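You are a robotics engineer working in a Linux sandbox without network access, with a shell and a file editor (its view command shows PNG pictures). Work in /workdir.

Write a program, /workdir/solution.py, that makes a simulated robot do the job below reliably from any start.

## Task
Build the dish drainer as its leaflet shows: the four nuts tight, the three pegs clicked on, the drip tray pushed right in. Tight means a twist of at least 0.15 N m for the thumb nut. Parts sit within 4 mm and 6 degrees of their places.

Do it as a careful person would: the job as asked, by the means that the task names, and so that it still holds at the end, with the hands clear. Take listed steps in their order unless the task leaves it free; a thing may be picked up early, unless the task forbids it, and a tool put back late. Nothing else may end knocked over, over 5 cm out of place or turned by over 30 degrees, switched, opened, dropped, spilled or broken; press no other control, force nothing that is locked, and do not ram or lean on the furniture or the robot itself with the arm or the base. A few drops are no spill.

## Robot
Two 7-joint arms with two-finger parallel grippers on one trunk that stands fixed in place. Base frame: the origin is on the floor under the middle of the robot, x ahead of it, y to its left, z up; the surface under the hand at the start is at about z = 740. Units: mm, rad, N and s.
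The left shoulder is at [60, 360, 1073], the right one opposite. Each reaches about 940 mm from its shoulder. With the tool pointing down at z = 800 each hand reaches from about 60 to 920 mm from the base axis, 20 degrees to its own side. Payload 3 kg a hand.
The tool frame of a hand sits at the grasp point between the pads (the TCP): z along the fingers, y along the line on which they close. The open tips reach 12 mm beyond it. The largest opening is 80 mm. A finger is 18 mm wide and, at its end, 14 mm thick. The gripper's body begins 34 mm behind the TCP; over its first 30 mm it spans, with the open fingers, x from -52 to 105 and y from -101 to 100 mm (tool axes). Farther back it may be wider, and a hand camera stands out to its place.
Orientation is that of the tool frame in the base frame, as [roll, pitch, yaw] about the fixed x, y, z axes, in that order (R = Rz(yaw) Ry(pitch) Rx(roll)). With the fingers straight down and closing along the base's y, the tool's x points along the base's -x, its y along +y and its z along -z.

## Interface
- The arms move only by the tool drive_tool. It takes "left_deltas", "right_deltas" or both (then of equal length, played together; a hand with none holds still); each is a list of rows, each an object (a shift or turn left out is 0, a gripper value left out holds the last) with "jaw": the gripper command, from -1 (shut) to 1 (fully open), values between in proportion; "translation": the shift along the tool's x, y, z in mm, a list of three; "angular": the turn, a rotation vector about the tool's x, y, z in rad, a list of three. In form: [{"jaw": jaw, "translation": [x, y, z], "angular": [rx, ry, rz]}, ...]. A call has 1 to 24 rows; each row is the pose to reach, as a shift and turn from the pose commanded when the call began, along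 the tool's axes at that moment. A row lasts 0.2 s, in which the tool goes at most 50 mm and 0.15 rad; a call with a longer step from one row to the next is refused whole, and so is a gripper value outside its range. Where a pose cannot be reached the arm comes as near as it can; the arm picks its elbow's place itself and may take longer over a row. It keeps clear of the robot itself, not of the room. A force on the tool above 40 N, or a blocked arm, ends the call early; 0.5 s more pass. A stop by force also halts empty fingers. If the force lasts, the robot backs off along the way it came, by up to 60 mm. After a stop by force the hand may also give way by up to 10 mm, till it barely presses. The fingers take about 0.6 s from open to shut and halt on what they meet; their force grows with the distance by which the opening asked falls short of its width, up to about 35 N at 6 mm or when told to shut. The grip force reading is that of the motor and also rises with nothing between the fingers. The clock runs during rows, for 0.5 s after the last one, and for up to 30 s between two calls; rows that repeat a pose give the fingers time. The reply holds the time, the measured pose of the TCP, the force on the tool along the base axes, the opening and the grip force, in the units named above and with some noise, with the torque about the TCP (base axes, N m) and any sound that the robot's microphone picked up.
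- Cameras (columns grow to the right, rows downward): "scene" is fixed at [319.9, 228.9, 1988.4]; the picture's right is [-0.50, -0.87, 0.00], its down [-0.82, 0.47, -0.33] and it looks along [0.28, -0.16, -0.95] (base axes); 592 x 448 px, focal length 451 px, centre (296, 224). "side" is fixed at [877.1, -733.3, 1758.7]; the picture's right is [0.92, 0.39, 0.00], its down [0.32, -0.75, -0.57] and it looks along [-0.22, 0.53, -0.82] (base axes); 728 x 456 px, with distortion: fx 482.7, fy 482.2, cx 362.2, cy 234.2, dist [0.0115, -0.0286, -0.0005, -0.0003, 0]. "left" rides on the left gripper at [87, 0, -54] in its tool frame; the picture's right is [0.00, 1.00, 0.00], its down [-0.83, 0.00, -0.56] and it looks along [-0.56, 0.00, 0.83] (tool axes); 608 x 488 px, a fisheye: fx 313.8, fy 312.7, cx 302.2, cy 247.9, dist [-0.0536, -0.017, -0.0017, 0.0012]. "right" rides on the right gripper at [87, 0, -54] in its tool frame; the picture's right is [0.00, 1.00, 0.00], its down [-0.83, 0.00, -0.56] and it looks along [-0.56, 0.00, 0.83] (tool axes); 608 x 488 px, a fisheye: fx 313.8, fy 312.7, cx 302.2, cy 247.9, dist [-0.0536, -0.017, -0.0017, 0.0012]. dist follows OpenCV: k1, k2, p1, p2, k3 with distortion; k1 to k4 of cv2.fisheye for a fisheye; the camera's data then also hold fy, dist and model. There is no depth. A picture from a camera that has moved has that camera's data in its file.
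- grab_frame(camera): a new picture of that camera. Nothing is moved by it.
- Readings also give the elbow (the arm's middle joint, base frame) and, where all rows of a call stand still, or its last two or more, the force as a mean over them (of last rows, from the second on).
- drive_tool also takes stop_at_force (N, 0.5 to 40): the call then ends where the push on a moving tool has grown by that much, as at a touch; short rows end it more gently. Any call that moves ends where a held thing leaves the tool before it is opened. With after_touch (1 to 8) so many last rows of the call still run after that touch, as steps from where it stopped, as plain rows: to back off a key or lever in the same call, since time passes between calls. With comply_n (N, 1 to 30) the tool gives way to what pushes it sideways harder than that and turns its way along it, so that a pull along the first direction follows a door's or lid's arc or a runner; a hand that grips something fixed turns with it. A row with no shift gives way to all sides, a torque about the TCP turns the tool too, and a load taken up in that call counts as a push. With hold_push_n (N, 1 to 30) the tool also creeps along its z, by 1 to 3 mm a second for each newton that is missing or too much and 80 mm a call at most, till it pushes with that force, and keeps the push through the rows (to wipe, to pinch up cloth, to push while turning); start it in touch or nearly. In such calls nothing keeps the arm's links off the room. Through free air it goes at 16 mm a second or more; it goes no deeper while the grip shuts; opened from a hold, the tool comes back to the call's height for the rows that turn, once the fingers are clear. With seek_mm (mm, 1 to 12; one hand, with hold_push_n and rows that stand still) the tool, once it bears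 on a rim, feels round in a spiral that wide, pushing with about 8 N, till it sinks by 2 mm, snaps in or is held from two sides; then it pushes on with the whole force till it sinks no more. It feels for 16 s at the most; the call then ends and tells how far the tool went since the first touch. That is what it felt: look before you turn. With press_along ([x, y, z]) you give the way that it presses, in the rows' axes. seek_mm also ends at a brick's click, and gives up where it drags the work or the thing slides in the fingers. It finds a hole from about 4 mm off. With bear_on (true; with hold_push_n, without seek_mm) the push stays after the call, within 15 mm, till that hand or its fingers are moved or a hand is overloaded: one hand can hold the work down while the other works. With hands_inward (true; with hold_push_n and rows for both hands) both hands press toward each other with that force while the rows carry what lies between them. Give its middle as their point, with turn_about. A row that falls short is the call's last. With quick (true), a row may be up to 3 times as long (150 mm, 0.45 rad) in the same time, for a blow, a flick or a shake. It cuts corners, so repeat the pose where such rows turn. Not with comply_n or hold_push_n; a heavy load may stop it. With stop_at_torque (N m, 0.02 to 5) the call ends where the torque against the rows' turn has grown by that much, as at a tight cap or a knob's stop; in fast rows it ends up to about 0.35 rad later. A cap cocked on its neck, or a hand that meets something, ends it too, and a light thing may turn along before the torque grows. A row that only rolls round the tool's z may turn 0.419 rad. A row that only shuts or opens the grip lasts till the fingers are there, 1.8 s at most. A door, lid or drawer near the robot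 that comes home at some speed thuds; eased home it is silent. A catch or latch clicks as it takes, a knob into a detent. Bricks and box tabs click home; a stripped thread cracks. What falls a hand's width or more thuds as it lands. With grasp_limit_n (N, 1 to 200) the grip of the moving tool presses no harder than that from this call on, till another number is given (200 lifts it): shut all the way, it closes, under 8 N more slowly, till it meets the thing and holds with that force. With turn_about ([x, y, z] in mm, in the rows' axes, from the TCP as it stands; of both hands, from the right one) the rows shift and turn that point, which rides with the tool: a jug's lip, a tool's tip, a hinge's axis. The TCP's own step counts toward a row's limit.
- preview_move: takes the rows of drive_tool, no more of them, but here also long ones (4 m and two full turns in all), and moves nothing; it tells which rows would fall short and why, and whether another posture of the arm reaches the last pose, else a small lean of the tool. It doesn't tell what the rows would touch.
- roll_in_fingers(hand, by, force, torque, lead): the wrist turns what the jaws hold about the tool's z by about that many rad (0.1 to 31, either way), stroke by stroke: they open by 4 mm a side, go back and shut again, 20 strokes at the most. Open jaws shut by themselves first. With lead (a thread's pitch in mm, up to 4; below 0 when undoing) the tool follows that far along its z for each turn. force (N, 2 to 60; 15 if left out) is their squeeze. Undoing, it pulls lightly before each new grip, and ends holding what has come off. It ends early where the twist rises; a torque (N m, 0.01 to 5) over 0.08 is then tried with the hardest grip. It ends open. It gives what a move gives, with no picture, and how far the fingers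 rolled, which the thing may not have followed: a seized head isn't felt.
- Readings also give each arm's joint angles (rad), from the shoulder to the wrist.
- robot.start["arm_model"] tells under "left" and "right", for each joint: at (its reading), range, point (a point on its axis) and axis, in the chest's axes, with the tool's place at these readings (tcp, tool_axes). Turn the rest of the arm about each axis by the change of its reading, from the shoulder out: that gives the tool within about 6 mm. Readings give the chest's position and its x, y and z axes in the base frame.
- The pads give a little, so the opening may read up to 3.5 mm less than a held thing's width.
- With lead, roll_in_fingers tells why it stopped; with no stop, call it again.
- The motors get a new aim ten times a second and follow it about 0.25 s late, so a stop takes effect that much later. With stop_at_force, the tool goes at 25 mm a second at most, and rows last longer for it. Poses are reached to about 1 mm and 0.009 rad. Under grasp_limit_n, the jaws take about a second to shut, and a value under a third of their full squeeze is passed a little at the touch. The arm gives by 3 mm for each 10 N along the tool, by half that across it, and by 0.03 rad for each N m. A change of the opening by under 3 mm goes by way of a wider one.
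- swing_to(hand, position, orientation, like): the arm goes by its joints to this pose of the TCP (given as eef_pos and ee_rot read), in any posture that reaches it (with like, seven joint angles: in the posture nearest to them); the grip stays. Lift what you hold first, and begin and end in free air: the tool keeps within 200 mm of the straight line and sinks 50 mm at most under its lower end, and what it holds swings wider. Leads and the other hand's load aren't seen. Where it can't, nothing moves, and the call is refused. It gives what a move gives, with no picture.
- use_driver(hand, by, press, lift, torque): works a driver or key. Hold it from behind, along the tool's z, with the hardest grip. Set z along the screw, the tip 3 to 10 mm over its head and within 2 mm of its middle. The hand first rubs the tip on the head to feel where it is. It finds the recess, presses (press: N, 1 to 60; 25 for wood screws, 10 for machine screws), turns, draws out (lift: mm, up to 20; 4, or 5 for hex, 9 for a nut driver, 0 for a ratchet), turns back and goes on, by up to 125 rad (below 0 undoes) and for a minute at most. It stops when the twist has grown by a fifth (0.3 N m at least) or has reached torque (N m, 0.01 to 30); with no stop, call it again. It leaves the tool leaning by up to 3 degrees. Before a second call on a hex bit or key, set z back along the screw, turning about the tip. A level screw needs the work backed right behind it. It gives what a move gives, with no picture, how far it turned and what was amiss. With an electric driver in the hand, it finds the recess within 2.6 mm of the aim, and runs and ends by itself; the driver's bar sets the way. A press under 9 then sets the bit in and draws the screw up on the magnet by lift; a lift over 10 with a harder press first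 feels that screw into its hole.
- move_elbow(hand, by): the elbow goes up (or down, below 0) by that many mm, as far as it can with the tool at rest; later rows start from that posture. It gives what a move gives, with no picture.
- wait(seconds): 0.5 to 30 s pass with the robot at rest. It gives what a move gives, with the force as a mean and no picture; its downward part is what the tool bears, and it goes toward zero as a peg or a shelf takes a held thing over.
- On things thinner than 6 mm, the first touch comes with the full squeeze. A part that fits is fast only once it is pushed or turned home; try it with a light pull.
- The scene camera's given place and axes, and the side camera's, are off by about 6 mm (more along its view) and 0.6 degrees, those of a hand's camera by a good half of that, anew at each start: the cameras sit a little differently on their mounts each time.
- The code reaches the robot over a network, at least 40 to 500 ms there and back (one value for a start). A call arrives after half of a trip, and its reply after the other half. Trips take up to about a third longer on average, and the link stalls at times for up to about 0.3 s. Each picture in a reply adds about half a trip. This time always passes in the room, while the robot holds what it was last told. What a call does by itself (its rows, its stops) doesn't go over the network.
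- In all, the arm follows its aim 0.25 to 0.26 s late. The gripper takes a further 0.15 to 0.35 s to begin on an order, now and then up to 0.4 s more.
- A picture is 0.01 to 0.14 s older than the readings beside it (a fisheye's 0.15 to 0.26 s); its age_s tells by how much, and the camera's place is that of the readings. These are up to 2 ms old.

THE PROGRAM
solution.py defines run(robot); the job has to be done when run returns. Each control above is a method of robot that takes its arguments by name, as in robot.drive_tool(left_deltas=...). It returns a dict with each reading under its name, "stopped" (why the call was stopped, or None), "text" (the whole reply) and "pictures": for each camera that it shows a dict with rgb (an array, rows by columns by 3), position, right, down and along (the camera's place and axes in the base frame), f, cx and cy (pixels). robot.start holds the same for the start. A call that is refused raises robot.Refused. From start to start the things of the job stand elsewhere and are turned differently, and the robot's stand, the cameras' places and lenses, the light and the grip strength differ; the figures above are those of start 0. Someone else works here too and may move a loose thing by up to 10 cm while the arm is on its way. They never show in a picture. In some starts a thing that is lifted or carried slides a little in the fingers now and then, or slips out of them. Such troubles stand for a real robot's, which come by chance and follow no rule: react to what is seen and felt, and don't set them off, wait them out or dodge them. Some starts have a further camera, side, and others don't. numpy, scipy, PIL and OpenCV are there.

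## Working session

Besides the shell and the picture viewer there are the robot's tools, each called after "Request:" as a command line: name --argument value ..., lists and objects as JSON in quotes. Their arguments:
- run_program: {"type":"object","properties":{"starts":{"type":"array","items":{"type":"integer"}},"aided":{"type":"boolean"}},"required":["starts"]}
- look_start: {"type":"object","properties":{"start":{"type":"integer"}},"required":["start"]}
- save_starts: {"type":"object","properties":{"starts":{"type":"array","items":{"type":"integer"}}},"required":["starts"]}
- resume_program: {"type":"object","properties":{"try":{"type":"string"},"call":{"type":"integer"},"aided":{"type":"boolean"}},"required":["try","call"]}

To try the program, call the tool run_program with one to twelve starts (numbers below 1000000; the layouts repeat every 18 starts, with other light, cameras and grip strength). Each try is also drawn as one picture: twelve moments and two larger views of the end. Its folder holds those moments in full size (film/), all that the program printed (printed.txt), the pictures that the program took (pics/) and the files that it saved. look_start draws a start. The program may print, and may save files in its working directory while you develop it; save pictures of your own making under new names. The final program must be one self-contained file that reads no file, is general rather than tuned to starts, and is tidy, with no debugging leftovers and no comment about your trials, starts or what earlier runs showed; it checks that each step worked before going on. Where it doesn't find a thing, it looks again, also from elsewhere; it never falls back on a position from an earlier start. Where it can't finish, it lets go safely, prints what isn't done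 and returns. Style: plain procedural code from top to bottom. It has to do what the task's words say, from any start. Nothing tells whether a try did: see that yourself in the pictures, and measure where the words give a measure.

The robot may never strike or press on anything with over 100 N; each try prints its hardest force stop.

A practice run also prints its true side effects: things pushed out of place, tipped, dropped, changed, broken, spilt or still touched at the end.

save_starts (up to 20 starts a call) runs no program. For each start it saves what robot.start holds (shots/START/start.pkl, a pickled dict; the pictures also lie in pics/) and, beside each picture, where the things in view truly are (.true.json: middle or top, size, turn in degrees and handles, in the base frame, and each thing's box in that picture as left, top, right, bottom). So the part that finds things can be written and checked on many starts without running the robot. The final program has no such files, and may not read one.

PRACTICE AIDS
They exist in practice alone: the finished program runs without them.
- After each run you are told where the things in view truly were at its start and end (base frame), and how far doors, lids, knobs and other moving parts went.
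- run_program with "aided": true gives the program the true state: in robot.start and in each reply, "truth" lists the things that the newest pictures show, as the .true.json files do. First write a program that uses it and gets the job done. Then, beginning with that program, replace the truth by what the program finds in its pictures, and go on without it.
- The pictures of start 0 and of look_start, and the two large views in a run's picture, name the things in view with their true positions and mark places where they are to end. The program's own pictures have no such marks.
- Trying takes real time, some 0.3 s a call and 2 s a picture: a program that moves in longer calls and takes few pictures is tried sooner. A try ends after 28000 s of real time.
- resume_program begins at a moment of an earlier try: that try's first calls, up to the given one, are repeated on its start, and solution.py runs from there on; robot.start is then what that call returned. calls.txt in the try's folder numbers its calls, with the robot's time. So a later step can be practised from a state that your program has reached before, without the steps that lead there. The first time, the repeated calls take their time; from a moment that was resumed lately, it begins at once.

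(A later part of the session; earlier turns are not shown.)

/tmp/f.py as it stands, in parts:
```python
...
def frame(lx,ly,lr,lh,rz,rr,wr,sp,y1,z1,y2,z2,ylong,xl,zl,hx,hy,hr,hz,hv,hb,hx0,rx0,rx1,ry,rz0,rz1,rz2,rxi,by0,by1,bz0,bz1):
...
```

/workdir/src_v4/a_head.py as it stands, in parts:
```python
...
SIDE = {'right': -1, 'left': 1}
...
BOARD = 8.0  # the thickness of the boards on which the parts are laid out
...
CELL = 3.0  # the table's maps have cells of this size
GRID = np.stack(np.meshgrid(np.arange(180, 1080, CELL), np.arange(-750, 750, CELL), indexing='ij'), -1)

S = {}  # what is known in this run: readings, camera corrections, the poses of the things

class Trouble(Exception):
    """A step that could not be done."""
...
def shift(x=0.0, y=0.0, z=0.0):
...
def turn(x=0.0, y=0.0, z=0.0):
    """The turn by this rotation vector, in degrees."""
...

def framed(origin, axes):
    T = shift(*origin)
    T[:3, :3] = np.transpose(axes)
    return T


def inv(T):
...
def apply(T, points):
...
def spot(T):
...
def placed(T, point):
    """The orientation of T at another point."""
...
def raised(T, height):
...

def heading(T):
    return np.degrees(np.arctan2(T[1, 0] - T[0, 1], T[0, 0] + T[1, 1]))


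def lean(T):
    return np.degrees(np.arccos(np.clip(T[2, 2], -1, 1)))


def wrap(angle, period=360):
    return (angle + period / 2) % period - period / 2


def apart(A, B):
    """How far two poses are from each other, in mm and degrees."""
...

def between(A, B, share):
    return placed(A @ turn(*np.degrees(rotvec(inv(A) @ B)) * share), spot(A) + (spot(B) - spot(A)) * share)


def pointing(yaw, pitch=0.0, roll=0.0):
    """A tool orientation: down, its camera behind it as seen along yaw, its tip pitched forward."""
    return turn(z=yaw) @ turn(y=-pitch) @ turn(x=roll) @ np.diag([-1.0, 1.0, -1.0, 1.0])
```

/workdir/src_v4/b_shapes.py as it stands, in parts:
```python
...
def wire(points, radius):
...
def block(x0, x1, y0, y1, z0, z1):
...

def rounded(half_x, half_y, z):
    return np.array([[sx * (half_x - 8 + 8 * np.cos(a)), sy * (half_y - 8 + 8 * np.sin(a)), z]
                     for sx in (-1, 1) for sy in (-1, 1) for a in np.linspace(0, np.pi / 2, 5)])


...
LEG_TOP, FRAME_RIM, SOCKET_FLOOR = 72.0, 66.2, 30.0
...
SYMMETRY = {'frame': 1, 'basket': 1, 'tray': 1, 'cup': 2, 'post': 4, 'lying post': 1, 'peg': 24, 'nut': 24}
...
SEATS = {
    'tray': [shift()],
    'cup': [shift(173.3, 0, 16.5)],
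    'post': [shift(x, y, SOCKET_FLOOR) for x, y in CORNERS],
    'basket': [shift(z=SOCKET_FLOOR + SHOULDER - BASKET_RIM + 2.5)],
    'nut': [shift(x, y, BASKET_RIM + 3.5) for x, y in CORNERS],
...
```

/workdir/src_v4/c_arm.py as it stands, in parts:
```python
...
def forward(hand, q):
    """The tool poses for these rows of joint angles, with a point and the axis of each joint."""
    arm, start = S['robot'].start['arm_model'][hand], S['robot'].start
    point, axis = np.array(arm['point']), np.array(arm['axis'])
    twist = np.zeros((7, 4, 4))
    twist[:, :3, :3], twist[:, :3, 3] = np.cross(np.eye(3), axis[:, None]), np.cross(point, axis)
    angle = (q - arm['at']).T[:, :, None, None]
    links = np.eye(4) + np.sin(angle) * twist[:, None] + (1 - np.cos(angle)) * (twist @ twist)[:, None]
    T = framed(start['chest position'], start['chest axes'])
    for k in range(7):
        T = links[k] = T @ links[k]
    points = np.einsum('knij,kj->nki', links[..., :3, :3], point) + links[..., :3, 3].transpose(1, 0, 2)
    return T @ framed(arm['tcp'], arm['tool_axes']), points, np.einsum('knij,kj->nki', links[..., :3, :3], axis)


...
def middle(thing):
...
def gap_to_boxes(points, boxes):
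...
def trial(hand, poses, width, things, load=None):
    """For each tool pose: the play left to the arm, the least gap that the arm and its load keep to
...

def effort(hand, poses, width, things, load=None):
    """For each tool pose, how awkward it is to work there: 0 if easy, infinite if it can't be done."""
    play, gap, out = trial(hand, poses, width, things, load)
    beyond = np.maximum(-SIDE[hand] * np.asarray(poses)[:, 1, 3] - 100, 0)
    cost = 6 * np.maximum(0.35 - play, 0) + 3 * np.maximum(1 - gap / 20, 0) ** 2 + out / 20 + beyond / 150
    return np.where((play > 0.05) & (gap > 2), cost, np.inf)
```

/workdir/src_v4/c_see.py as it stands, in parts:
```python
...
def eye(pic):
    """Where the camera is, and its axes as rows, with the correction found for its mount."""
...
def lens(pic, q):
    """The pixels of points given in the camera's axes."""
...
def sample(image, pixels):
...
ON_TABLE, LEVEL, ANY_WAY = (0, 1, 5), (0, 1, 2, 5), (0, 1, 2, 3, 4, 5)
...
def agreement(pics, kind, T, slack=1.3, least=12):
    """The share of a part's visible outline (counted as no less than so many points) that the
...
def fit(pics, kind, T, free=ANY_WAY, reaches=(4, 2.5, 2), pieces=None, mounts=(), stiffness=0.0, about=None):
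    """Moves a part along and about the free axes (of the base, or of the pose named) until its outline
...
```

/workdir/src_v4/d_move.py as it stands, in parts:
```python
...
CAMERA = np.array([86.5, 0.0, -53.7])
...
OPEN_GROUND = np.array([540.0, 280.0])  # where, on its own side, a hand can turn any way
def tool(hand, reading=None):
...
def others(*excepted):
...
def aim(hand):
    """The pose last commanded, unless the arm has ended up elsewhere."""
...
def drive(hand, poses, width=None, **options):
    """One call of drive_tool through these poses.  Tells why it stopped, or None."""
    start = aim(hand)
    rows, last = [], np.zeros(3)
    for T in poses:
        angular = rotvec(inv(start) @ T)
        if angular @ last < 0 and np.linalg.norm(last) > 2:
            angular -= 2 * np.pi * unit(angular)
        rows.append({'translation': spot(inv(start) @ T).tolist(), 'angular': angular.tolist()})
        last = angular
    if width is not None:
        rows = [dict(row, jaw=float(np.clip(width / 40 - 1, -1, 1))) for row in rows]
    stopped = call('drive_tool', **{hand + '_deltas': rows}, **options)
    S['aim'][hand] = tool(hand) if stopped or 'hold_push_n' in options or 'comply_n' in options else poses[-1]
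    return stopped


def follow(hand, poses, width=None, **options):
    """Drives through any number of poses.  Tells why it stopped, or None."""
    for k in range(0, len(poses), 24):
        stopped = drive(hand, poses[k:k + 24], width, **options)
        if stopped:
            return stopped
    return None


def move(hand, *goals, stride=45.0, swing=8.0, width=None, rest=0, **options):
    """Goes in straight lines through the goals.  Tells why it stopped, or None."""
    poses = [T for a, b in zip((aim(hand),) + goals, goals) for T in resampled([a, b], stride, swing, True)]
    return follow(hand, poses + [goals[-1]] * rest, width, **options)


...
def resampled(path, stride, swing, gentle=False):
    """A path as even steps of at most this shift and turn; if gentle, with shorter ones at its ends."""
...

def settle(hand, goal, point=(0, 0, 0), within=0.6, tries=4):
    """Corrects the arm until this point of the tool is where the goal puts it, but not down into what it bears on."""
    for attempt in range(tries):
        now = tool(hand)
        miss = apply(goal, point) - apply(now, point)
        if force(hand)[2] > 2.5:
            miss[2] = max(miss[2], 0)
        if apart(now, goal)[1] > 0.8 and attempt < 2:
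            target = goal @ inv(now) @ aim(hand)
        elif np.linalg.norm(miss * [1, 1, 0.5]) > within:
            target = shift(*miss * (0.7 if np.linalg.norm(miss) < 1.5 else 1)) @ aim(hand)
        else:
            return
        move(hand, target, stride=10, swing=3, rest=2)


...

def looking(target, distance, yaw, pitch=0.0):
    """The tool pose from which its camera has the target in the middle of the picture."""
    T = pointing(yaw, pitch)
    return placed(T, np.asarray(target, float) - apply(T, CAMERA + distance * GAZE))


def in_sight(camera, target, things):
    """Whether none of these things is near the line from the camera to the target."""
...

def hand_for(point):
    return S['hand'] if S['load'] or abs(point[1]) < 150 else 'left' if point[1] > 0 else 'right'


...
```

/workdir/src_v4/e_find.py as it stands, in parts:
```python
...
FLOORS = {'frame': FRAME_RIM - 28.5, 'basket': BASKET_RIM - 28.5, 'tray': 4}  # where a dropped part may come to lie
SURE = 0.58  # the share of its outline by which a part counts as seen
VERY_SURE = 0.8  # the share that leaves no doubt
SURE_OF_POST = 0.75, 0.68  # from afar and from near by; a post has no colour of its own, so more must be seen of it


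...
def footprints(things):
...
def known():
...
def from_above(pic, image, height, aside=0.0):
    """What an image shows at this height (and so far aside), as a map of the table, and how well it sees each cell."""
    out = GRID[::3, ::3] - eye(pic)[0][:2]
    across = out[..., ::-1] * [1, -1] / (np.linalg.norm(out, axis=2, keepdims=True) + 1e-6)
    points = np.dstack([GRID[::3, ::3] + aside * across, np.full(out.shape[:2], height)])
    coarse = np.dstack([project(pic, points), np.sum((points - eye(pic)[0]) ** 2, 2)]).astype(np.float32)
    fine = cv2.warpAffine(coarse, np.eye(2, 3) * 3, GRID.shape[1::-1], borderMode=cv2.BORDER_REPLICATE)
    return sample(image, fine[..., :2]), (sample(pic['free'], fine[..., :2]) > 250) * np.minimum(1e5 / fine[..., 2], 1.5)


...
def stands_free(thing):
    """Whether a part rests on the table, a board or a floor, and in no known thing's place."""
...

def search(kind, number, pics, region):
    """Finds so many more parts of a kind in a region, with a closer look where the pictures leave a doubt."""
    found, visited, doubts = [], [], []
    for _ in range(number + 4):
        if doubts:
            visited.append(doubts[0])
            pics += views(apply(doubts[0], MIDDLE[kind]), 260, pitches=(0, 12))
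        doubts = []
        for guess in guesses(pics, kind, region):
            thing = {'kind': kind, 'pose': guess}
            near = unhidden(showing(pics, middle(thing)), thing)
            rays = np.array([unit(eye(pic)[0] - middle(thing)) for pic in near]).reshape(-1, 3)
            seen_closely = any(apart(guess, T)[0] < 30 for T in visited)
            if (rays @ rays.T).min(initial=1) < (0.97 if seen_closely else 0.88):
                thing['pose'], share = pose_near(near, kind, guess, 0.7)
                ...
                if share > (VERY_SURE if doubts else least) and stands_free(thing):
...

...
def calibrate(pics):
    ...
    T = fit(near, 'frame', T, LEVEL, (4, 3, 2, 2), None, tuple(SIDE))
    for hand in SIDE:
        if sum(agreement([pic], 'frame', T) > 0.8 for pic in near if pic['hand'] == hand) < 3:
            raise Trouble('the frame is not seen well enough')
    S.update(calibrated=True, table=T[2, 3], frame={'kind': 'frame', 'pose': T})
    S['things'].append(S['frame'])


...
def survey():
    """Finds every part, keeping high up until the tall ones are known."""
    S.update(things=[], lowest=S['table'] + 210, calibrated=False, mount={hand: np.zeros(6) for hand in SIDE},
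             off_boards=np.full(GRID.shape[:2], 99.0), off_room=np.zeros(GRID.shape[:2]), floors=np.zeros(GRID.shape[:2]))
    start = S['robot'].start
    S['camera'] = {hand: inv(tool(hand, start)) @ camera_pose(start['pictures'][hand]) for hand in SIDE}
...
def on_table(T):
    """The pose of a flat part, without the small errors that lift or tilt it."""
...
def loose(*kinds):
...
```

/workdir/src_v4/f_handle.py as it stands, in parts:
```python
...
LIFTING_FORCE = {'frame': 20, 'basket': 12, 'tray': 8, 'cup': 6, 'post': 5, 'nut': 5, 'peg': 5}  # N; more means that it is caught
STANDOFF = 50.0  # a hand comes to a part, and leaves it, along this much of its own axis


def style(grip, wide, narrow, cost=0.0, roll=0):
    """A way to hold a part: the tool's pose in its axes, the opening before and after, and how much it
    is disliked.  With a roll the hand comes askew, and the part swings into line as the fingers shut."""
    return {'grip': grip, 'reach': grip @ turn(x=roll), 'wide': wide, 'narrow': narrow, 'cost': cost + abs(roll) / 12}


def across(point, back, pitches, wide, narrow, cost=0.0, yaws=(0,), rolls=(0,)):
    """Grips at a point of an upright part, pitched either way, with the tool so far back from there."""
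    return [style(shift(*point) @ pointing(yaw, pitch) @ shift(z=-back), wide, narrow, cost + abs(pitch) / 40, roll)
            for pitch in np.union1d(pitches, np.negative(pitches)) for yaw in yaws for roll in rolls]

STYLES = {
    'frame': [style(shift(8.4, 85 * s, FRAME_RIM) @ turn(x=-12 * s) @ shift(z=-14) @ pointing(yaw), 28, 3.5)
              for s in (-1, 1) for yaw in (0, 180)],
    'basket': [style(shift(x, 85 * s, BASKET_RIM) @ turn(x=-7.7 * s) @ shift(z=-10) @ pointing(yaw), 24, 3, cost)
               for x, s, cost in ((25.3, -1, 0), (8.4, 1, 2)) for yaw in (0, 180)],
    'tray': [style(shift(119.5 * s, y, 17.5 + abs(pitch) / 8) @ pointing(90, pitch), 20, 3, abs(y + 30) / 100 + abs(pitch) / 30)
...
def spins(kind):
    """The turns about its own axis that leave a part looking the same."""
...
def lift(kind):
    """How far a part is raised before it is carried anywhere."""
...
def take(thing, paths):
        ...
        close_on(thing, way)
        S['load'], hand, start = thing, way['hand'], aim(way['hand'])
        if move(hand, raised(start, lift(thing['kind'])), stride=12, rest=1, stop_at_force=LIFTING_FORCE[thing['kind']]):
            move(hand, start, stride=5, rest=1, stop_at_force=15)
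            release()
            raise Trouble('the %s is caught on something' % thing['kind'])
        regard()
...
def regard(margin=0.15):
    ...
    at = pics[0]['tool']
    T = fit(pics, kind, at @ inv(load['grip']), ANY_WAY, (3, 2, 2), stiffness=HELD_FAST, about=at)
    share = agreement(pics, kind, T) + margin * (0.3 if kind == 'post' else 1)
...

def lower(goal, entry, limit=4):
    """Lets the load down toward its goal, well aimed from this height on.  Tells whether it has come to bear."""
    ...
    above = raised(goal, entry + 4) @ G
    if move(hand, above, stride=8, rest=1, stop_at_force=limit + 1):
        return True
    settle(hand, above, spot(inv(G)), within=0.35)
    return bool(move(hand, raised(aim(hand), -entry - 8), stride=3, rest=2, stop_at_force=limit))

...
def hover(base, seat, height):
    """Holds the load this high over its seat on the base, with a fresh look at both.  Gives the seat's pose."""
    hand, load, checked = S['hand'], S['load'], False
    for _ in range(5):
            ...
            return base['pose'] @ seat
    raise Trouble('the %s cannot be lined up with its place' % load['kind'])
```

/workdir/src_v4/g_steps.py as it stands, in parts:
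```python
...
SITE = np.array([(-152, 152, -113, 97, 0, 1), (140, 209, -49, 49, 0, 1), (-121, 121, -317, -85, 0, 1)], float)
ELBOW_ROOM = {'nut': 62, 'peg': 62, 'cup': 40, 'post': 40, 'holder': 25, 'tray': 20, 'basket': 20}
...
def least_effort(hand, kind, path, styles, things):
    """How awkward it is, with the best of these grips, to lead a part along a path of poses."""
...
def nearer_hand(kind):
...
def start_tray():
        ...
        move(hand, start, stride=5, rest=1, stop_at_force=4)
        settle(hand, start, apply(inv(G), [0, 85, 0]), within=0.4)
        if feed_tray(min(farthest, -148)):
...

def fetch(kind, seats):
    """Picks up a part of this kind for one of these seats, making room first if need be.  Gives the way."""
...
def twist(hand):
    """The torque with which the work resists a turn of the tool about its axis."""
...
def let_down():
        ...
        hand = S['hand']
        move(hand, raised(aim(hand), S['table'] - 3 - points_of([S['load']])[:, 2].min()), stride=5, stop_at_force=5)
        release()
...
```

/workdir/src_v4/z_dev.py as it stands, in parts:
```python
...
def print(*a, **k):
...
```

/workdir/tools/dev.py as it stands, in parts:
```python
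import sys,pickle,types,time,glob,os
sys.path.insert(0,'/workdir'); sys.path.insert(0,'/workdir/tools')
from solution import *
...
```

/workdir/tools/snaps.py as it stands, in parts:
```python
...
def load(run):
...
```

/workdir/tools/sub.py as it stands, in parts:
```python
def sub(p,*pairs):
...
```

```bash
cd /workdir; cat > /tmp/e1.py <<'E'
import sys; sys.path.insert(0,'/workdir/tools')
from sub import sub
sub('src/a_head.py',
("def wrap(angle, period=360):","def wrap(angle, period):"),
("def pointing(yaw, pitch=0.0, roll=0.0):","def pointing(yaw, pitch=0.0):"),
(" @ turn(x=roll) @ np.diag"," @ np.diag"),
("def framed(origin, axes):\n",'def framed(origin, axes):\n    """The pose with this origin and these axes (as rows)."""\n'),
("def heading(T):\n",'def heading(T):\n    """How far a pose is turned about the vertical, in degrees."""\n'),
("def lean(T):\n",'def lean(T):\n    """How far a pose\'s z is from the vertical, in degrees."""\n'),
("def between(A, B, share):\n",'def between(A, B, share):\n    """The pose that lies this share of the way from A to B."""\n'))
sub('src/b_shapes.py',
("def rounded(half_x, half_y, z):\n",'def rounded(half_x, half_y, z):\n    """The points round a level rectangle with rounded corners."""\n'))
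sub('src/c_arm.py',
("    twist = np.zeros((7, 4, 4))\n    twist[:, :3, :3], twist[:, :3, 3] =","    screw = np.zeros((7, 4, 4))\n    screw[:, :3, :3], screw[:, :3, 3] ="),
("np.sin(angle) * twist[:, None] + (1 - np.cos(angle)) * (twist @ twist)[:, None]","np.sin(angle) * screw[:, None] + (1 - np.cos(angle)) * (screw @ screw)[:, None]"),
("def effort(hand, poses, width, things, load=None):","def effort(hand, poses, width, things):"),
("    play, gap, out = trial(hand, poses, width, things, load)\n    beyond","    play, gap, out = trial(hand, poses, width, things)\n    beyond"))
sub('src/d_move.py',
(" or 'comply_n' in options",""),
('''def follow(hand, poses, width=None, **options):
    """Drives through any number of poses.  Tells why it stopped, or None."""
    for k in range(0, len(poses), 24):
        stopped = drive(hand, poses[k:k + 24], width, **options)
        if stopped:
            return stopped
    return None


def move(hand, *goals, stride=45.0, swing=8.0, width=None, rest=0, **options):
    """Goes in straight lines through the goals.  Tells why it stopped, or None."""
    poses = [T for a, b in zip((aim(hand),) + goals, goals) for T in resampled([a, b], stride, swing, True)]
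    return follow(hand, poses + [goals[-1]] * rest, width, **options)
''','''def move(hand, goal, stride=45.0, swing=8.0, rest=0, **options):
    """Goes in a straight line to the goal, and rests there for so many rows.  Tells why it stopped, or None."""
    poses = resampled([aim(hand), goal], stride, swing, True) + [goal] * rest
    for k in range(0, len(poses), 24):
        stopped = drive(hand, poses[k:k + 24], **options)
        if stopped:
            return stopped
    return None
'''),
("def settle(hand, goal, point=(0, 0, 0), within=0.6, tries=4):","def settle(hand, goal, within, point=(0, 0, 0), tries=4):"),
("def looking(target, distance, yaw, pitch=0.0):","def looking(target, distance, yaw, pitch):"),
("def hand_for(point):\n",'def hand_for(point):\n    """The hand that is to look at a point."""\n'))
sub('src/f_handle.py',
("def lower(goal, entry, limit=4):","def lower(goal, entry):"),
("stop_at_force=limit + 1","stop_at_force=5"),("rest=2, stop_at_force=limit))","rest=2, stop_at_force=4))"),
("settle(hand, above, spot(inv(G)), within=0.35)","settle(hand, above, within=0.35, point=spot(inv(G)))"),
("def style(grip, wide, narrow, cost=0.0, roll=0):","def style(hold, wide, narrow, cost=0.0, skew=0):"),
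("With a roll the hand comes askew,","With a skew the hand comes rolled by that,"),
("{'grip': grip, 'reach': grip @ turn(x=roll), 'wide': wide, 'narrow': narrow, 'cost': cost + abs(roll) / 12}","{'grip': hold, 'reach': hold @ turn(x=skew), 'wide': wide, 'narrow': narrow, 'cost': cost + abs(skew) / 12}"),
("def across(point, back, pitches, wide, narrow, cost=0.0, yaws=(0,), rolls=(0,)):","def across(point, back, pitches, wide, narrow, cost=0.0, yaws=(0,), skews=(0,)):"),
("abs(pitch) / 40, roll)","abs(pitch) / 40, skew)"),("for yaw in yaws for roll in rolls]","for yaw in yaws for skew in skews]"))
sub('src/g_steps.py',
("settle(hand, start, apply(inv(G), [0, 85, 0]), within=0.4)","settle(hand, start, within=0.4, point=apply(inv(G), [0, 85, 0]))"))
import re
s=open('src/f_handle.py').read(); s=re.sub(r'\bacross\(','grips_at(',s); open('src/f_handle.py','w').write(s)
E
python3 /tmp/e1.py; cat src/[a-y]_*.py > /tmp/final.py; python3 - <<'E'
import ast
t=ast.parse(open('/tmp/final.py').read())
for n in ast.walk(t):
    if isinstance(n,ast.Call) and getattr(n.func,'id','')=='move' and len(n.args)!=2: print('move',n.lineno)
    if isinstance(n,ast.Call) and getattr(n.func,'id','')=='settle': print(ast.unparse(n)[:150])
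E
for f in src/[a-y]_*.py; do awk -v f=$f 'length>120{print f":"NR":"$0}' $f; done
```

```text
settle(hand, above, within=0.35, point=spot(inv(G)))
settle(hand, target, within=0.5)
settle(hand, start, within=0.4, point=apply(inv(G), [0, 85, 0]))
settle(hand, placed(pointing(heading(tool(hand) @ inv(pointing(0)))), [*centre[:2], tool(hand)[2, 3]]), within=1.0, tries=1)
src/b_shapes.py:38:        pieces += wire([(-140, s * 40, rim), (-118, s * 40, rim - 28), (118, s * 40, rim - 28), (140, s * 40, rim)], 1.2)
src/b_shapes.py:49:        pieces += wire([(140, s * 25, FRAME_RIM), (140, s * 25, 14.5), (206.5, s * 25, 14.5), (206.5, s * 25, FRAME_RIM)], 1.8)
src/b_shapes.py:72:             np.vstack([block(-25, 25, -116.8, -111.5, 0, 22), block(-24, 24, -115.8, -112.5, 0, 23.5)]), block(-25, 25, -112, -80, 0, 3)],
src/c_arm.py:78:    """The height of the table or a board under these points, rising evenly across a board's edge between these distances from it."""
src/c_arm.py:88:                     (75, 110, -22, 22, -80, -44), (20, 100, -15, 15, -110, -65), (-50, 50, -50, 50, -265, -100)], float)
src/c_arm.py:98:    these things, the table, the arms' feet and the idle arm, and how far the hand sticks out of the room known to be free."""
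src/c_see.py:69:                   np.vstack([block(-9, 9, s * (y + 8), s * (y + 15), -7, -6), block(-11, 11, s * (y + 12), s * (y + 27), -36, -21)])]
src/c_see.py:192:            slope = np.stack([((lens(pic, q + 0.01 * e) - line['pixel']) * line['normal']).sum(1) * 100 for e in np.eye(3)], 1)
src/c_see.py:210:            x = np.linalg.solve(J.T @ (w[:, None] * J) + np.diag(damping + spring), J.T @ (w * error) - spring * moved[active])
src/d_move.py:89:    detours = [(far * aside, 1) for far in (0, 70, -70, 140, -140)] + [(OPEN_GROUND * [1, SIDE[hand]] - track.mean(0), arch)]
src/d_move.py:101:            away = np.array([[np.hypot(*(spot(T) - spot(end))[:2]) + apart(T, end)[1] for end in (start, goal)] for T in path])
src/d_move.py:146:            call('swing_to', hand=hand, position=S['reading'][hand + '_eef_pos'], orientation=S['reading'][hand + '_ee_rot'],
src/d_move.py:206:    base[usable] += out / 20 + [2.5 * (not in_sight(apply(T, CAMERA), target, others(load, subject))) for T in poses[usable]]
src/e_find.py:52:    return footprints(known()) & (S['floors'] == 0) | footprints([thing for thing in known() if thing['kind'] not in FLOORS])
src/e_find.py:62:    return sample(image, fine[..., :2]), (sample(pic['free'], fine[..., :2]) > 250) * np.minimum(1e5 / fine[..., 2], 1.5)
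src/e_find.py:86:        shown, weight = np.moveaxis([[from_above(pic, image, z, aside) for z in heights] for aside in (-7.2, 7.2)], 2, 0)
src/e_find.py:117:    """The places that look like such a part and hold no known thing, the likeliest first.  The region is a map of weights."""
src/e_find.py:145:        yield [raised(upright, height) @ turn(z=yaw) @ turn(y=tilt) @ shift(z=-half) for yaw in range(0, 360, 30 if tilt < 180 else 360)]
src/e_find.py:150:    poses = [fit(pics, kind, T, ON_TABLE, (12, 7, 4, 3)) for T in (guess, on_table(guess), raised(on_table(guess), BOARD))]
src/e_find.py:215:                least = SURE if kind != 'post' else SURE_OF_POST[seen_closely] if lean(thing['pose']) < 45 else VERY_SURE
src/e_find.py:259:    S['neutral'] = {hand: np.median(np.concatenate([pic['blue'][pic['free'] > 0] for pic in pics if pic['hand'] == hand]))
src/e_find.py:261:    shown, weight = np.moveaxis([from_above(pic, np.float32(pic['blue'] < S['neutral'][pic['hand']] - 0.22), S['table'] + BOARD)
src/e_find.py:285:             off_boards=np.full(GRID.shape[:2], 99.0), off_room=np.zeros(GRID.shape[:2]), floors=np.zeros(GRID.shape[:2]))
src/e_find.py:302:    S['things'] += [{'kind': 'holder', 'pose': shift(*spot(post['pose'])) @ turn(z=np.angle(rows, deg=True) / 4)} for post in loose('post')]
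src/f_handle.py:8:LIFTING_FORCE = {'frame': 20, 'basket': 12, 'tray': 8, 'cup': 6, 'post': 5, 'nut': 5, 'peg': 5}  # N; more means that it is caught
src/f_handle.py:29:    'tray': [style(shift(119.5 * s, y, 17.5 + abs(pitch) / 8) @ pointing(90, pitch), 20, 3, abs(y + 30) / 100 + abs(pitch) / 30)
src/f_handle.py:31:            + [style(shift(x, -83.5, 17.5) @ pointing(yaw), 18, 3, 0.4 + abs(x) / 100) for x in (-55, 0, 55) for yaw in (0, 180)],
src/f_handle.py:37:            + [way for z, back, pitch in ((130, 12, 55), (130, 10.5, 70), (130, 8, 90), (95, 10.5, 70), (95, 8, 90), (60, 8, 90), (30, 8, 90))
src/f_handle.py:117:        if move(hand, raised(start, lift(thing['kind'])), stride=12, rest=1, stop_at_force=LIFTING_FORCE[thing['kind']]):
src/f_handle.py:134:    swings = [at @ turn(*size * way) @ inv(load['grip']) for size in range(5, 35, 5) for way in np.vstack([np.eye(3)[:2], -np.eye(3)[:2]])]
src/f_handle.py:139:        doubt = (kind == 'post') * max(apart(guess, at @ inv(load['grip']))[1] - 5, 0) / 120  # it is seen along its length
src/f_handle.py:183:    G = load['style']['grip'] if load['kind'] == 'frame' else load['grip']  # the frame hangs askew until its legs bear it
src/f_handle.py:201:    score = np.where(flat & (room > 25), np.minimum(room, 60) - np.linalg.norm(GRID - [540, -300], axis=2) / 10, -np.inf)
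src/f_handle.py:240:        if load['kind'] != 'nut' and agreement(pics, load['kind'], load['pose'], 2.5) < (SURE if load['kind'] == 'post' else 0.35):
src/g_steps.py:23:    costs = np.where((clear > 14 - slack) & (firm < slack), np.maximum(30 - clear, 0) / 15 + np.maximum(firm + 25, 0) / 25, np.inf)
src/g_steps.py:29:            if gap_to_boxes((points - spot(sites[k]) * [1, 1, 0]) @ sites[k, :3, :3], SITE) < ELBOW_ROOM[thing['kind']] - slack:
src/g_steps.py:37:    poses = np.array([T @ spin @ way['grip'] for way in styles for spin in spins(kind)[::1 + SYMMETRY[kind] // 8] for T in path])
src/g_steps.py:60:            cost += max(least_effort(nearer_hand(kind), kind, [seat, raised(seat, lift(kind))], STYLES[kind][:7], things)
src/g_steps.py:63:            cost += min(least_effort(hand, 'nut', [seat], STYLES['nut'][:1], things) + (hand != nearer_hand('nut')) for hand in SIDE)
src/g_steps.py:136:    """Leads the tray in the hand straight on to this y of the frame.  Tells whether neither of its corners has caught."""
src/g_steps.py:160:    """Pushes the tray by its handle up to the stop at the back of the frame.  Tells whether it was felt to stop there."""
src/g_steps.py:207:        parts = sorted(loose(kind), key=lambda thing: ('lost' not in thing, lean(thing['pose']) < 45, thing['pose'][0, 3]))
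src/g_steps.py:262:    rows = [{'translation': [0, 0, down * k / count], 'angular': [0, 0, angle * k / count]} for k in range(1, count + 1)]
src/g_steps.py:286:    sense = np.sign(np.dot(S['robot'].start['arm_model'][hand]['axis'][6], S['robot'].start['arm_model'][hand]['tool_axes'][2]))
src/g_steps.py:297:            settle(hand, placed(pointing(heading(tool(hand) @ inv(pointing(0)))), [*centre[:2], tool(hand)[2, 3]]), within=1.0, tries=1)
```

```bash
cd /workdir; cat > /tmp/e1.py <<'E'
import sys; sys.path.insert(0,'/workdir/tools')
from sub import sub
sub('src/b_shapes.py',
("""        pieces += wire([(-140, s * 40, rim), (-118, s * 40, rim - 28), (118, s * 40, rim - 28), (140, s * 40, rim)], 1.2)
""","""        pieces += wire([(x, s * 40, rim - depth) for x, depth in ((-140, 0), (-118, 28), (118, 28), (140, 0))], 1.2)
"""),
("""        pieces += wire([(140, s * 25, FRAME_RIM), (140, s * 25, 14.5), (206.5, s * 25, 14.5), (206.5, s * 25, FRAME_RIM)], 1.8)
""","""        hoop = (140, FRAME_RIM), (140, 14.5), (206.5, 14.5), (206.5, FRAME_RIM)
        pieces += wire([(x, s * 25, z) for x, z in hoop], 1.8)
"""),
("0, 23.5)]), block(-25, 25, -112, -80, 0, 3)],","0, 23.5)]),\n             block(-25, 25, -112, -80, 0, 3)],"))
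sub('src/c_arm.py',
('''board under these points, rising evenly across a board's edge between these distances from it."""''','''board under these points.  It rises evenly across a board's edge,
    between these distances from it."""'''),
("(20, 100, -15, 15, -110, -65), (-50, 50, -50, 50, -265, -100)], float)","(20, 100, -15, 15, -110, -65),\n                     (-50, 50, -50, 50, -265, -100)], float)"),
("""idle arm, and how far the hand sticks out of the room known to be free.""","""idle arm, and how far the hand sticks out of the
    room known to be free."""))
sub('src/c_see.py',
("s * (y + 15), -7, -6), block(-11, 11,","s * (y + 15), -7, -6),\n                              block(-11, 11,"),
("""            slope = np.stack([((lens(pic, q + 0.01 * e) - line['pixel']) * line['normal']).sum(1) * 100 for e in np.eye(3)], 1)
""","""            slope = np.stack([((lens(pic, q + 0.01 * e) - line['pixel']) * line['normal']).sum(1) * 100
                              for e in np.eye(3)], 1)
"""),
("np.diag(damping + spring), J.T @ (w * error) - spring * moved[active])","np.diag(damping + spring),\n                                J.T @ (w * error) - spring * moved[active])"))
sub('src/d_move.py',
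("""    detours = [(far * aside, 1) for far in (0, 70, -70, 140, -140)] + [(OPEN_GROUND * [1, SIDE[hand]] - track.mean(0), arch)]
""","""    detours = [(far * aside, 1) for far in (0, 70, -70, 140, -140)]
    detours.append((OPEN_GROUND * [1, SIDE[hand]] - track.mean(0), arch))
"""),
("for end in (start, goal)] for T in path])","for end in (start, goal)]\n                             for T in path])"),
("""position=S['reading'][hand + '_eef_pos'], orientation=S['reading'][hand + '_ee_rot'],
                 like=q[0].tolist())""","""position=S['reading'][hand + '_eef_pos'],
                 orientation=S['reading'][hand + '_ee_rot'], like=q[0].tolist())"""),
("""    base[usable] += out / 20 + [2.5 * (not in_sight(apply(T, CAMERA), target, others(load, subject))) for T in poses[usable]]
""","""    blocked = [not in_sight(apply(T, CAMERA), target, others(load, subject)) for T in poses[usable]]
    base[usable] += out / 20 + 2.5 * np.array(blocked)
"""))
sub('src/e_find.py',
("""    return footprints(known()) & (S['floors'] == 0) | footprints([thing for thing in known() if thing['kind'] not in FLOORS])
""","""    small = [thing for thing in known() if thing['kind'] not in FLOORS]
    return footprints(known()) & (S['floors'] == 0) | footprints(small)
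"""),
("""    return sample(image, fine[..., :2]), (sample(pic['free'], fine[..., :2]) > 250) * np.minimum(1e5 / fine[..., 2], 1.5)
""","""    pixels, closeness = fine[..., :2], np.minimum(1e5 / fine[..., 2], 1.5)
    return sample(image, pixels), (sample(pic['free'], pixels) > 250) * closeness
"""),
("""        shown, weight = np.moveaxis([[from_above(pic, image, z, aside) for z in heights] for aside in (-7.2, 7.2)], 2, 0)
""","""        sides = [[from_above(pic, image, z, aside) for z in heights] for aside in (-7.2, 7.2)]
        shown, weight = np.moveaxis(sides, 2, 0)
"""),
("the likeliest first.  The region is a map of weights.","the likeliest first.\n    The region is a map of weights."),
("""        yield [raised(upright, height) @ turn(z=yaw) @ turn(y=tilt) @ shift(z=-half) for yaw in range(0, 360, 30 if tilt < 180 else 360)]
""","""        yield [raised(upright, height) @ turn(z=yaw) @ turn(y=tilt) @ shift(z=-half)
               for yaw in range(0, 360, 30 if tilt < 180 else 360)]
"""),
("""    poses = [fit(pics, kind, T, ON_TABLE, (12, 7, 4, 3)) for T in (guess, on_table(guess), raised(on_table(guess), BOARD))]
""","""    poses = guess, on_table(guess), raised(on_table(guess), BOARD)
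    poses = [fit(pics, kind, T, ON_TABLE, (12, 7, 4, 3)) for T in poses]
"""),
("""                least = SURE if kind != 'post' else SURE_OF_POST[seen_closely] if lean(thing['pose']) < 45 else VERY_SURE
                if share > (VERY_SURE if doubts else least) and stands_free(thing):
""","""                if share > (VERY_SURE if doubts else proof(thing, seen_closely)) and stands_free(thing):
"""),
("""SURE_OF_POST = 0.75, 0.68  # from afar and from near by; a post has no colour of its own, so more must be seen of it
""",""),
("def search(kind, number, pics, region):",'''def proof(thing, seen_closely):
    """The share of its outline by which a part counts as found.  It is more for a post, which has no colour."""
    if thing['kind'] != 'post':
        return SURE
    return VERY_SURE if lean(thing['pose']) > 45 else 0.68 if seen_closely else 0.75


def search(kind, number, pics, region):'''),
("""    S['neutral'] = {hand: np.median(np.concatenate([pic['blue'][pic['free'] > 0] for pic in pics if pic['hand'] == hand]))
                    for hand in SIDE}
    shown, weight = np.moveaxis([from_above(pic, np.float32(pic['blue'] < S['neutral'][pic['hand']] - 0.22), S['table'] + BOARD)
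                                 for pic in pics], 1, 0)
""","""    for hand in SIDE:
        hues = [pic['blue'][pic['free'] > 0] for pic in pics if pic['hand'] == hand]
        S['neutral'][hand] = np.median(np.concatenate(hues))
    masks = [np.float32(pic['blue'] < S['neutral'][pic['hand']] - 0.22) for pic in pics]
    shown, weight = np.moveaxis([from_above(pic, mask, S['table'] + BOARD) for pic, mask in zip(pics, masks)], 1, 0)
"""),
("""    S.update(things=[], lowest=S['table'] + 210, calibrated=False, mount={hand: np.zeros(6) for hand in SIDE},
             off_boards=np.full(GRID.shape[:2], 99.0), off_room=np.zeros(GRID.shape[:2]), floors=np.zeros(GRID.shape[:2]))
""","""    S.update(things=[], lowest=S['table'] + 210, calibrated=False, mount={hand: np.zeros(6) for hand in SIDE},
             neutral={}, off_boards=np.full(MAP, 99.0), off_room=np.zeros(MAP), floors=np.zeros(MAP))
"""),
("""    S['things'] += [{'kind': 'holder', 'pose': shift(*spot(post['pose'])) @ turn(z=np.angle(rows, deg=True) / 4)} for post in loose('post')]
""","""    square = turn(z=np.angle(rows, deg=True) / 4)
    S['things'] += [{'kind': 'holder', 'pose': placed(square, spot(post['pose']))} for post in loose('post')]
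"""))
s=open('src/e_find.py').read().replace('GRID.shape[:2]','MAP').replace('GRID.shape[1::-1]','MAP[::-1]'); open('src/e_find.py','w').write(s)
s=open('src/c_arm.py').read().replace('GRID.shape[:2]','MAP'); open('src/c_arm.py','w').write(s)
sub('src/a_head.py',("indexing='ij'), -1)\n","indexing='ij'), -1)\nMAP = GRID.shape[:2]\n"))
sub('src/f_handle.py',
("""LIFTING_FORCE = {'frame': 20, 'basket': 12, 'tray': 8, 'cup': 6, 'post': 5, 'nut': 5, 'peg': 5}  # N; more means that it is caught
""","""# A part that takes more force than this (N) to lift is caught on something.
LIFTING_FORCE = {'frame': 20, 'basket': 12, 'tray': 8, 'cup': 6, 'post': 5, 'nut': 5, 'peg': 5}
"""),
("""pointing(90, pitch), 20, 3, abs(y + 30) / 100 + abs(pitch) / 30)
""","""pointing(90, pitch), 20, 3,
                   abs(y + 30) / 100 + abs(pitch) / 30)
"""),
("0.4 + abs(x) / 100) for x in (-55, 0, 55) for yaw in (0, 180)],","0.4 + abs(x) / 100)\n               for x in (-55, 0, 55) for yaw in (0, 180)],"),
("(130, 8, 90), (95, 10.5, 70), (95, 8, 90), (60, 8, 90), (30, 8, 90))","(130, 8, 90),\n                                            (95, 10.5, 70), (95, 8, 90), (60, 8, 90), (30, 8, 90))"),
("""        S['load'], hand, start = thing, way['hand'], aim(way['hand'])
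        if move(hand, raised(start, lift(thing['kind'])), stride=12, rest=1, stop_at_force=LIFTING_FORCE[thing['kind']]):
""","""        S['load'], kind, hand, start = thing, thing['kind'], way['hand'], aim(way['hand'])
        if move(hand, raised(start, lift(kind)), stride=12, rest=1, stop_at_force=LIFTING_FORCE[kind]):
"""),
("is caught on something' % thing['kind'])","is caught on something' % kind)"),
("""    T = fit(pics, kind, at @ inv(load['grip']), ANY_WAY,""","""    expected = at @ inv(load['grip'])
    T = fit(pics, kind, expected, ANY_WAY,"""),
("""    swings = [at @ turn(*size * way) @ inv(load['grip']) for size in range(5, 35, 5) for way in np.vstack([np.eye(3)[:2], -np.eye(3)[:2]])]
""","""    swings = [at @ turn(size * x, size * y) @ inv(load['grip'])
              for size in range(5, 35, 5) for x, y in ((1, 0), (0, 1), (-1, 0), (0, -1))]
"""),
("max(apart(guess, at @ inv(load['grip']))[1] - 5, 0) / 120  # it is seen along its length","max(apart(guess, expected)[1] - 5, 0) / 120  # a post is seen along its length"),
("""    G = load['style']['grip'] if load['kind'] == 'frame' else load['grip']  # the frame hangs askew until its legs bear it
""","""    G = load['style']['grip'] if load['kind'] == 'frame' else load['grip']  # the frame hangs askew until it stands
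"""),
("""    score = np.where(flat & (room > 25), np.minimum(room, 60) - np.linalg.norm(GRID - [540, -300], axis=2) / 10, -np.inf)
""","""    remote = np.linalg.norm(GRID - OPEN_GROUND * [1, SIDE[hand_for(middle(thing))]], axis=2)
    score = np.where(flat & (room > 25), np.minimum(room, 60) - remote / 10, -np.inf)
""".replace("OPEN_GROUND * [1, SIDE[hand_for(middle(thing))]]","SPARE_GROUND")),
("STANDOFF = 50.0  #","SPARE_GROUND = np.array([540.0, -300.0])  # parts are set aside as near to this spot as there is room\nSTANDOFF = 50.0  #"),
("""        if load['kind'] != 'nut' and agreement(pics, load['kind'], load['pose'], 2.5) < (SURE if load['kind'] == 'post' else 0.35):
            raise Trouble('the %s is not seen well enough in the fingers' % load['kind'])
""","""        if kind != 'nut' and agreement(pics, kind, load['pose'], 2.5) < (SURE if kind == 'post' else 0.35):
            raise Trouble('the %s is not seen well enough in the fingers' % kind)
"""),
("    hand, load, checked = S['hand'], S['load'], False","    hand, load, kind, checked = S['hand'], S['load'], S['load']['kind'], False"),
("lined up with its place' % load['kind'])","lined up with its place' % kind)"))
sub('src/g_steps.py',
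("""    costs = np.where((clear > 14 - slack) & (firm < slack), np.maximum(30 - clear, 0) / 15 + np.maximum(firm + 25, 0) / 25, np.inf)
""","""    costs = np.maximum(30 - clear, 0) / 15 + np.maximum(firm + 25, 0) / 25
    costs[(clear <= 14 - slack) | (firm >= slack)] = np.inf
"""),
("""            if gap_to_boxes((points - spot(sites[k]) * [1, 1, 0]) @ sites[k, :3, :3], SITE) < ELBOW_ROOM[thing['kind']] - slack:
""","""            gap = gap_to_boxes((points - spot(sites[k]) * [1, 1, 0]) @ sites[k, :3, :3], SITE)
            if gap < ELBOW_ROOM[thing['kind']] - slack:
"""),
("""    poses = np.array([T @ spin @ way['grip'] for way in styles for spin in spins(kind)[::1 + SYMMETRY[kind] // 8] for T in path])
""","""    turns = spins(kind)[::1 + SYMMETRY[kind] // 8]
    poses = np.array([T @ spin @ way['grip'] for way in styles for spin in turns for T in path])
"""),
("""            cost += max(least_effort(nearer_hand(kind), kind, [seat, raised(seat, lift(kind))], STYLES[kind][:7], things)
                        for seat in site @ SEATS[kind])
""","""            paths = [[seat, raised(seat, lift(kind))] for seat in site @ SEATS[kind]]
            cost += max(least_effort(nearer_hand(kind), kind, path, STYLES[kind][:7], things) for path in paths)
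"""),
("+ (hand != nearer_hand('nut')) for hand in SIDE)","+ (hand != nearer_hand('nut'))\n                        for hand in SIDE)"),
("Tells whether neither of its corners has caught.","Tells whether no corner has caught."),
("up to the stop at the back of the frame.  Tells whether it was felt to stop there.","up to the stop at the back.  Tells whether it was felt to stop there."),
("""        parts = sorted(loose(kind), key=lambda thing: ('lost' not in thing, lean(thing['pose']) < 45, thing['pose'][0, 3]))
""","""        parts = sorted(loose(kind), key=urgency)
"""),
("def fetch(kind, seats):",'''def urgency(thing):
    """Sorts first the parts that have been lost once, then those that lie on their side, then the nearest."""
    return 'lost' not in thing, lean(thing['pose']) < 45, thing['pose'][0, 3]


def fetch(kind, seats):'''),
("""    rows = [{'translation': [0, 0, down * k / count], 'angular': [0, 0, angle * k / count]} for k in range(1, count + 1)]
""","""    rows = [{'translation': [0, 0, down * k / count], 'angular': [0, 0, angle * k / count]}
            for k in range(1, count + 1)]
"""),
("""    sense = np.sign(np.dot(S['robot'].start['arm_model'][hand]['axis'][6], S['robot'].start['arm_model'][hand]['tool_axes'][2]))
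    first, last = np.sort(sense * np.array(S['robot'].start['arm_model'][hand]['range'][6])) + [0.3, -0.3]
""","""    arm = S['robot'].start['arm_model'][hand]
    sense = np.sign(np.dot(arm['axis'][6], arm['tool_axes'][2]))
    first, last = np.sort(sense * np.array(arm['range'][6])) + [0.3, -0.3]
"""),
("""            settle(hand, placed(pointing(heading(tool(hand) @ inv(pointing(0)))), [*centre[:2], tool(hand)[2, 3]]), within=1.0, tries=1)
""","""            plumb = pointing(heading(tool(hand) @ inv(pointing(0))))
            settle(hand, placed(plumb, [*centre[:2], tool(hand)[2, 3]]), within=1.0, tries=1)
"""))
E
python3 /tmp/e1.py; ./mk.sh /tmp/m0.py; for f in src/[a-y]_*.py; do awk -v f=$f 'length>120{print f":"NR":"$0}' $f; done; sed -n '/^def fit_nut/,$p' src/g_steps.py
```

```text
def fit_nut():
    """Puts one more nut on its stud, runs it down stroke by stroke, and makes it tight."""
    if all('tight' in thing for thing in mounted('nut')):
        mount('nut')
    nut = next(thing for thing in mounted('nut') if 'tight' not in thing)
    seat = base_of('nut')['pose'] @ SEATS['nut'][nut['seat']]
    if not S['load']:
        seen_on_seat(nut)
        seat = base_of('nut')['pose'] @ SEATS['nut'][nut['seat']]
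        nut['pose'] = shift(*spot(nut['pose']))
        way = plan(nut, [[nut['pose']]], STYLES['nut'][:1], lifted=False)
        if not way:
            raise Trouble('the nut is out of reach on its stud')
        close_on(nut, way)
        S['load'] = nut
    hand = S['hand']
    arm = S['robot'].start['arm_model'][hand]
    sense = np.sign(np.dot(arm['axis'][6], arm['tool_axes'][2]))
    first, last = np.sort(sense * np.array(arm['range'][6])) + [0.3, -0.3]
    centre, preload = spot(tool(hand)), 0.8
    for _ in range(16):
        room = last - sense * S['reading'][hand + '_joint angles'][6]
        down = min(room / (2 * np.pi) * THREAD + preload, tool(hand)[2, 3] - seat[2, 3] - 13.5)
        stopped = room > 0.3 and roll(hand, room, down, stop_at_torque=0.1)
        preload *= room <= 0.3
        room = last - sense * S['reading'][hand + '_joint angles'][6]
        if not stopped or room < 1.4:
            roll(hand, -2 if stopped else room - (last - first), regrip=True, grasp_limit_n=12)
            plumb = pointing(heading(tool(hand) @ inv(pointing(0))))
            settle(hand, placed(plumb, [*centre[:2], tool(hand)[2, 3]]), within=1.0, tries=1)
        if stopped and make_tight(hand):
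            break
    else:
        raise Trouble('the nut does not get tight')
    release()
    nut.update(tight=True, pose=seat)


def make_tight(hand):
    """Turns a seated nut on in small steps with the hardest grip.  Tells whether the twist has risen enough."""
    grip(hand, 0, grasp_limit_n=200)
    twists = [0, 0]
    for _ in range(20):
        roll(hand, 0.06)
        twists.append(twist(hand))
        if np.mean(twists[-2:]) > TIGHT:
            return True
    return np.mean(twists[-8:]) > TIGHT_ENOUGH


def inspect():
    """Looks at the cup and the pegs.  Gives the names of those that are not in their places."""
    offsets = [(thing['kind'], seen_on_seat(thing)) for thing in mounted('cup', 'peg')]
    return [kind for kind, offset in offsets if offset is None or np.linalg.norm(spot(offset)) > 4]


def recover():
    """Gets the hand clear after a mishap, and puts back what it holds."""
    hand, load = S['hand'], S['load']
    if load and 'seat' in load:
        release()
    elif load:
        put_down(load['home'])
    else:
        if 5 < opening(hand) < 30:
            grip(hand, opening(hand) + 15)
        if tool(hand)[2, 3] < CEILING - STANDOFF:
            move(hand, aim(hand) @ shift(z=-STANDOFF / 2), stride=10, stop_at_force=10)


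def find_lost():
    """Looks for all that has been dropped or moved, so that no hand runs into it."""
    if S['frame'].get('lost'):
        locate_drainer()
    for thing in loose(*SEATS):
        if thing.get('lost'):
            find_again(thing)


def persist(step, *arguments):
    """Does a step, and begins it anew, in the end with other grips, if something goes wrong."""
    S['tried'] = []
    for attempt in range(6):
        try:
            if attempt:
                recover()
            if step is not survey:
                find_lost()
            return step(*arguments)
        except Trouble as trouble:
            print('Setback: %s.' % trouble)
    raise Trouble


def give_up():
    """Lets go of whatever the hand holds, where it came from or else right below, and clears the table."""
    for step in (recover, let_down, park):
        try:
            step()
        except Trouble as trouble:
            print('Setback: %s.' % trouble)


def let_down():
    if S['load']:
        hand = S['hand']
        move(hand, raised(aim(hand), S['table'] - 3 - points_of([S['load']])[:, 2].min()), stride=5, stop_at_force=5)
        release()


def build():
    persist(survey)
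    persist(place_frame)
    persist(fit_tray)
    persist(mount, 'cup')
    while loose('post'):
        persist(mount, 'post')
    persist(mount, 'basket')
    while loose('nut'):
        persist(fit_nut)
    while loose('peg'):
        persist(mount, 'peg')
    persist(fit_tray)
    for kind in persist(inspect):
        print('Not done: a %s is not seen in its place.' % kind)
    persist(park)


def run(robot):
    S.update(robot=robot, reading=robot.start, table=740.0, clouds={}, things=[], load=None, hand='left')
    S['aim'] = {hand: tool(hand) for hand in SIDE}
    try:
        build()
    except Trouble:
        print('Not done:', ', '.join(thing['kind'] for thing in loose(*SEATS)) or 'the last step')
        give_up()
```

```bash
cd /workdir; grep -h "on seat nut" runs/029*/dev.log runs/030*/dev.log | cut -c14-120 | head -24; echo; grep -h " tight " runs/029*/dev.log runs/030*/dev.log | awk '{print $4,$6,$8}' | sort | awk '{printf "%s/%s/%s ", $1,$2,$3}'; echo; grep -h "on seat peg\|on seat cup" runs/029*/dev.log runs/030*/dev.log | cut -c14-120 | awk 'NR%5==0' | head -20
```

```text
on seat nut [-0.4  0.7  6.4] y-51.8 t[ 0.2 -0.1] ERR [0.  0.5 0.5] y-7 tilt 0
on seat nut [0.3 0.4 6.3] y-91.2 t[-0.2  0.1] ERR [-0.8 -0.4  1.1] y-6 tilt 0
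on seat nut [ 0.  -1.4  4.5] y139.0 t[-0.2 -0.1] ERR [-0.3 -0.4 -0.3] y6 tilt 0
on seat nut NOT SEEN ERR [ 1.  11.   2.4] y-0 tilt 58
on seat nut [-0.7 -0.1  0.7] y179.1 t[0. 0.] ERR [-0.3 -0.5 -4.2] y6 tilt 0
on seat nut [-1.4  1.5  4. ] y-133.3 t[-0.4  0.4] ERR [ 0.4 -0.5 -0.9] y-6 tilt 0
on seat nut [-0.2  1.5  5.6] y26.9 t[-0.8  0.2] ERR [-0.9 -0.9  0.7] y-1 tilt 0
on seat nut NOT SEEN ERR [ 2.2  4.2 -0.8] y6 tilt 0
on seat nut [ 0.8 -0.8  5.3] y-121.8 t[ 0.7 -0.4] ERR [ 0.6 -0.1 -0.3] y-5 tilt 1
on seat nut [-0.4 -0.   6.5] y120.9 t[-0.1  0. ] ERR [-0.7  0.8  0.9] y6 tilt 0
on seat nut [-0.1 -1.3  5.1] y125.1 t[0. 0.] ERR [ 0.8 -0.3  0.2] y-7 tilt 0
on seat nut [ 1.2 -1.5  5.9] y-145.2 t[0. 0.] ERR [ 0.5 -0.4  1. ] y5 tilt 1
on seat nut [ 1.5 -0.7  6.2] y-59.8 t[0. 0.] ERR [0.4 0.5 0.9] y4 tilt 1

False/1.1/0.01 False/1.6/0.17 False/2.1/0.23 False/32.7/0.08 False/35.6/0.03 False/35.7/0.14 False/36.1/0.19 False/36.4/0.06 False/37.2/0.10 False/37.4/0.08 False/4.7/0.14 False/4.8/0.13 True/0.2/0.26 True/0.2/0.39 True/0.5/0.25 True/0.9/0.30 True/1.0/0.29 True/1.5/0.31 True/3.6/0.29 True/35.3/0.28 True/35.5/0.28 True/35.6/0.30 True/35.8/0.24 True/35.8/0.25 True/35.8/0.34 True/35.9/0.26 True/35.9/0.29 True/35.9/0.31 True/36.0/0.23 True/36.0/0.25 True/36.0/0.29 True/36.1/0.23 True/36.1/0.24 True/36.1/0.27 True/36.1/0.28 True/36.2/0.27 True/36.2/0.27 True/36.2/0.30 True/36.2/0.31 True/36.2/0.32 True/36.3/0.27 True/36.3/0.27 True/36.3/0.30 True/36.3/0.30 True/36.4/0.23 True/36.4/0.30 True/36.4/0.30 True/36.4/0.31 True/36.5/0.27 True/36.6/0.28 True/36.7/0.27 True/36.7/0.31 True/36.9/0.22 True/37.0/0.26 True/37.0/0.28 True/37.5/0.30 True/37.7/0.24 True/37.7/0.27 True/37.9/0.32 True/38.0/0.29 True/38.2/0.23 True/38.2/0.26 True/38.2/0.28 True/38.2/0.31 True/38.3/0.27 True/38.3/0.29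 True/38.4/0.25 True/38.5/0.30 True/38.6/0.36 
on seat peg [0.4 0.4 0.2] y71.3 t[0.1 0. ] ERR [-0.2 -0.2 -0.5] y-5 tilt 0
on seat peg [0.  0.5 0.6] y122.9 t[-0.1 -0.2] ERR [-0.1  0.5  0.6] y3 tilt 0
on seat peg [-0.1  0.5 -0.8] y137.8 t[-0.2 -0.6] ERR [-0.6  0.1 -0.8] y4 tilt 0
on seat peg [ 0.   0.2 -0.1] y64.9 t[ 0.3 -0.2] ERR [-0.8 -0.8  0.6] y1 tilt 0
on seat peg [0.2 0.2 0.1] y90.7 t[-0.4 -0.6] ERR [ 0.3 -0.6  0.9] y2 tilt 1
on seat peg [ 0.2  0.2 -0.5] y57.4 t[-0.2  0.4] ERR [0.1 0.1 0. ] y-6 tilt 0
on seat peg [-0.2  0.9 -1.2] y53.2 t[ 0.2 -0.4] ERR [ 0.1 -0.7 -0.2] y6 tilt 0
on seat peg [-0.1  0.3 -0.6] y52.9 t[-0.  -0.1] ERR [-1.  -0.3 -0.4] y6 tilt 0
 on seat peg [ 0.2  0.4 -0.1] y58.4 t[-0.1 -0.2] ERR [0.2 0.3 0.3] y-3 tilt 1
on seat peg [-0.  -0.1 -0.5] y75.2 t[-0.3  0.4] ERR [-0.2  1.2 -0.2] y-0 tilt 0
on seat peg [-0.1  0.2 -1.3] y56.3 t[0. 0.] ERR [-0.   0.  -0.3] y-5 tilt 0
on seat peg [-0.1  0.3  0.2] y120.7 t[0. 0.] ERR [-1.  -0.2  0.9] y-2 tilt 0
on seat peg [-0.1 -0.2 -0.4] y101.2 t[0. 0.] ERR [ 0.2 -0.2  0.2] y1 tilt 0
on seat cup [1.4 0.6 1. ] y0.2 t[0. 0.] ERR [-0.4 -0.   0.7] y-0 tilt 0
```

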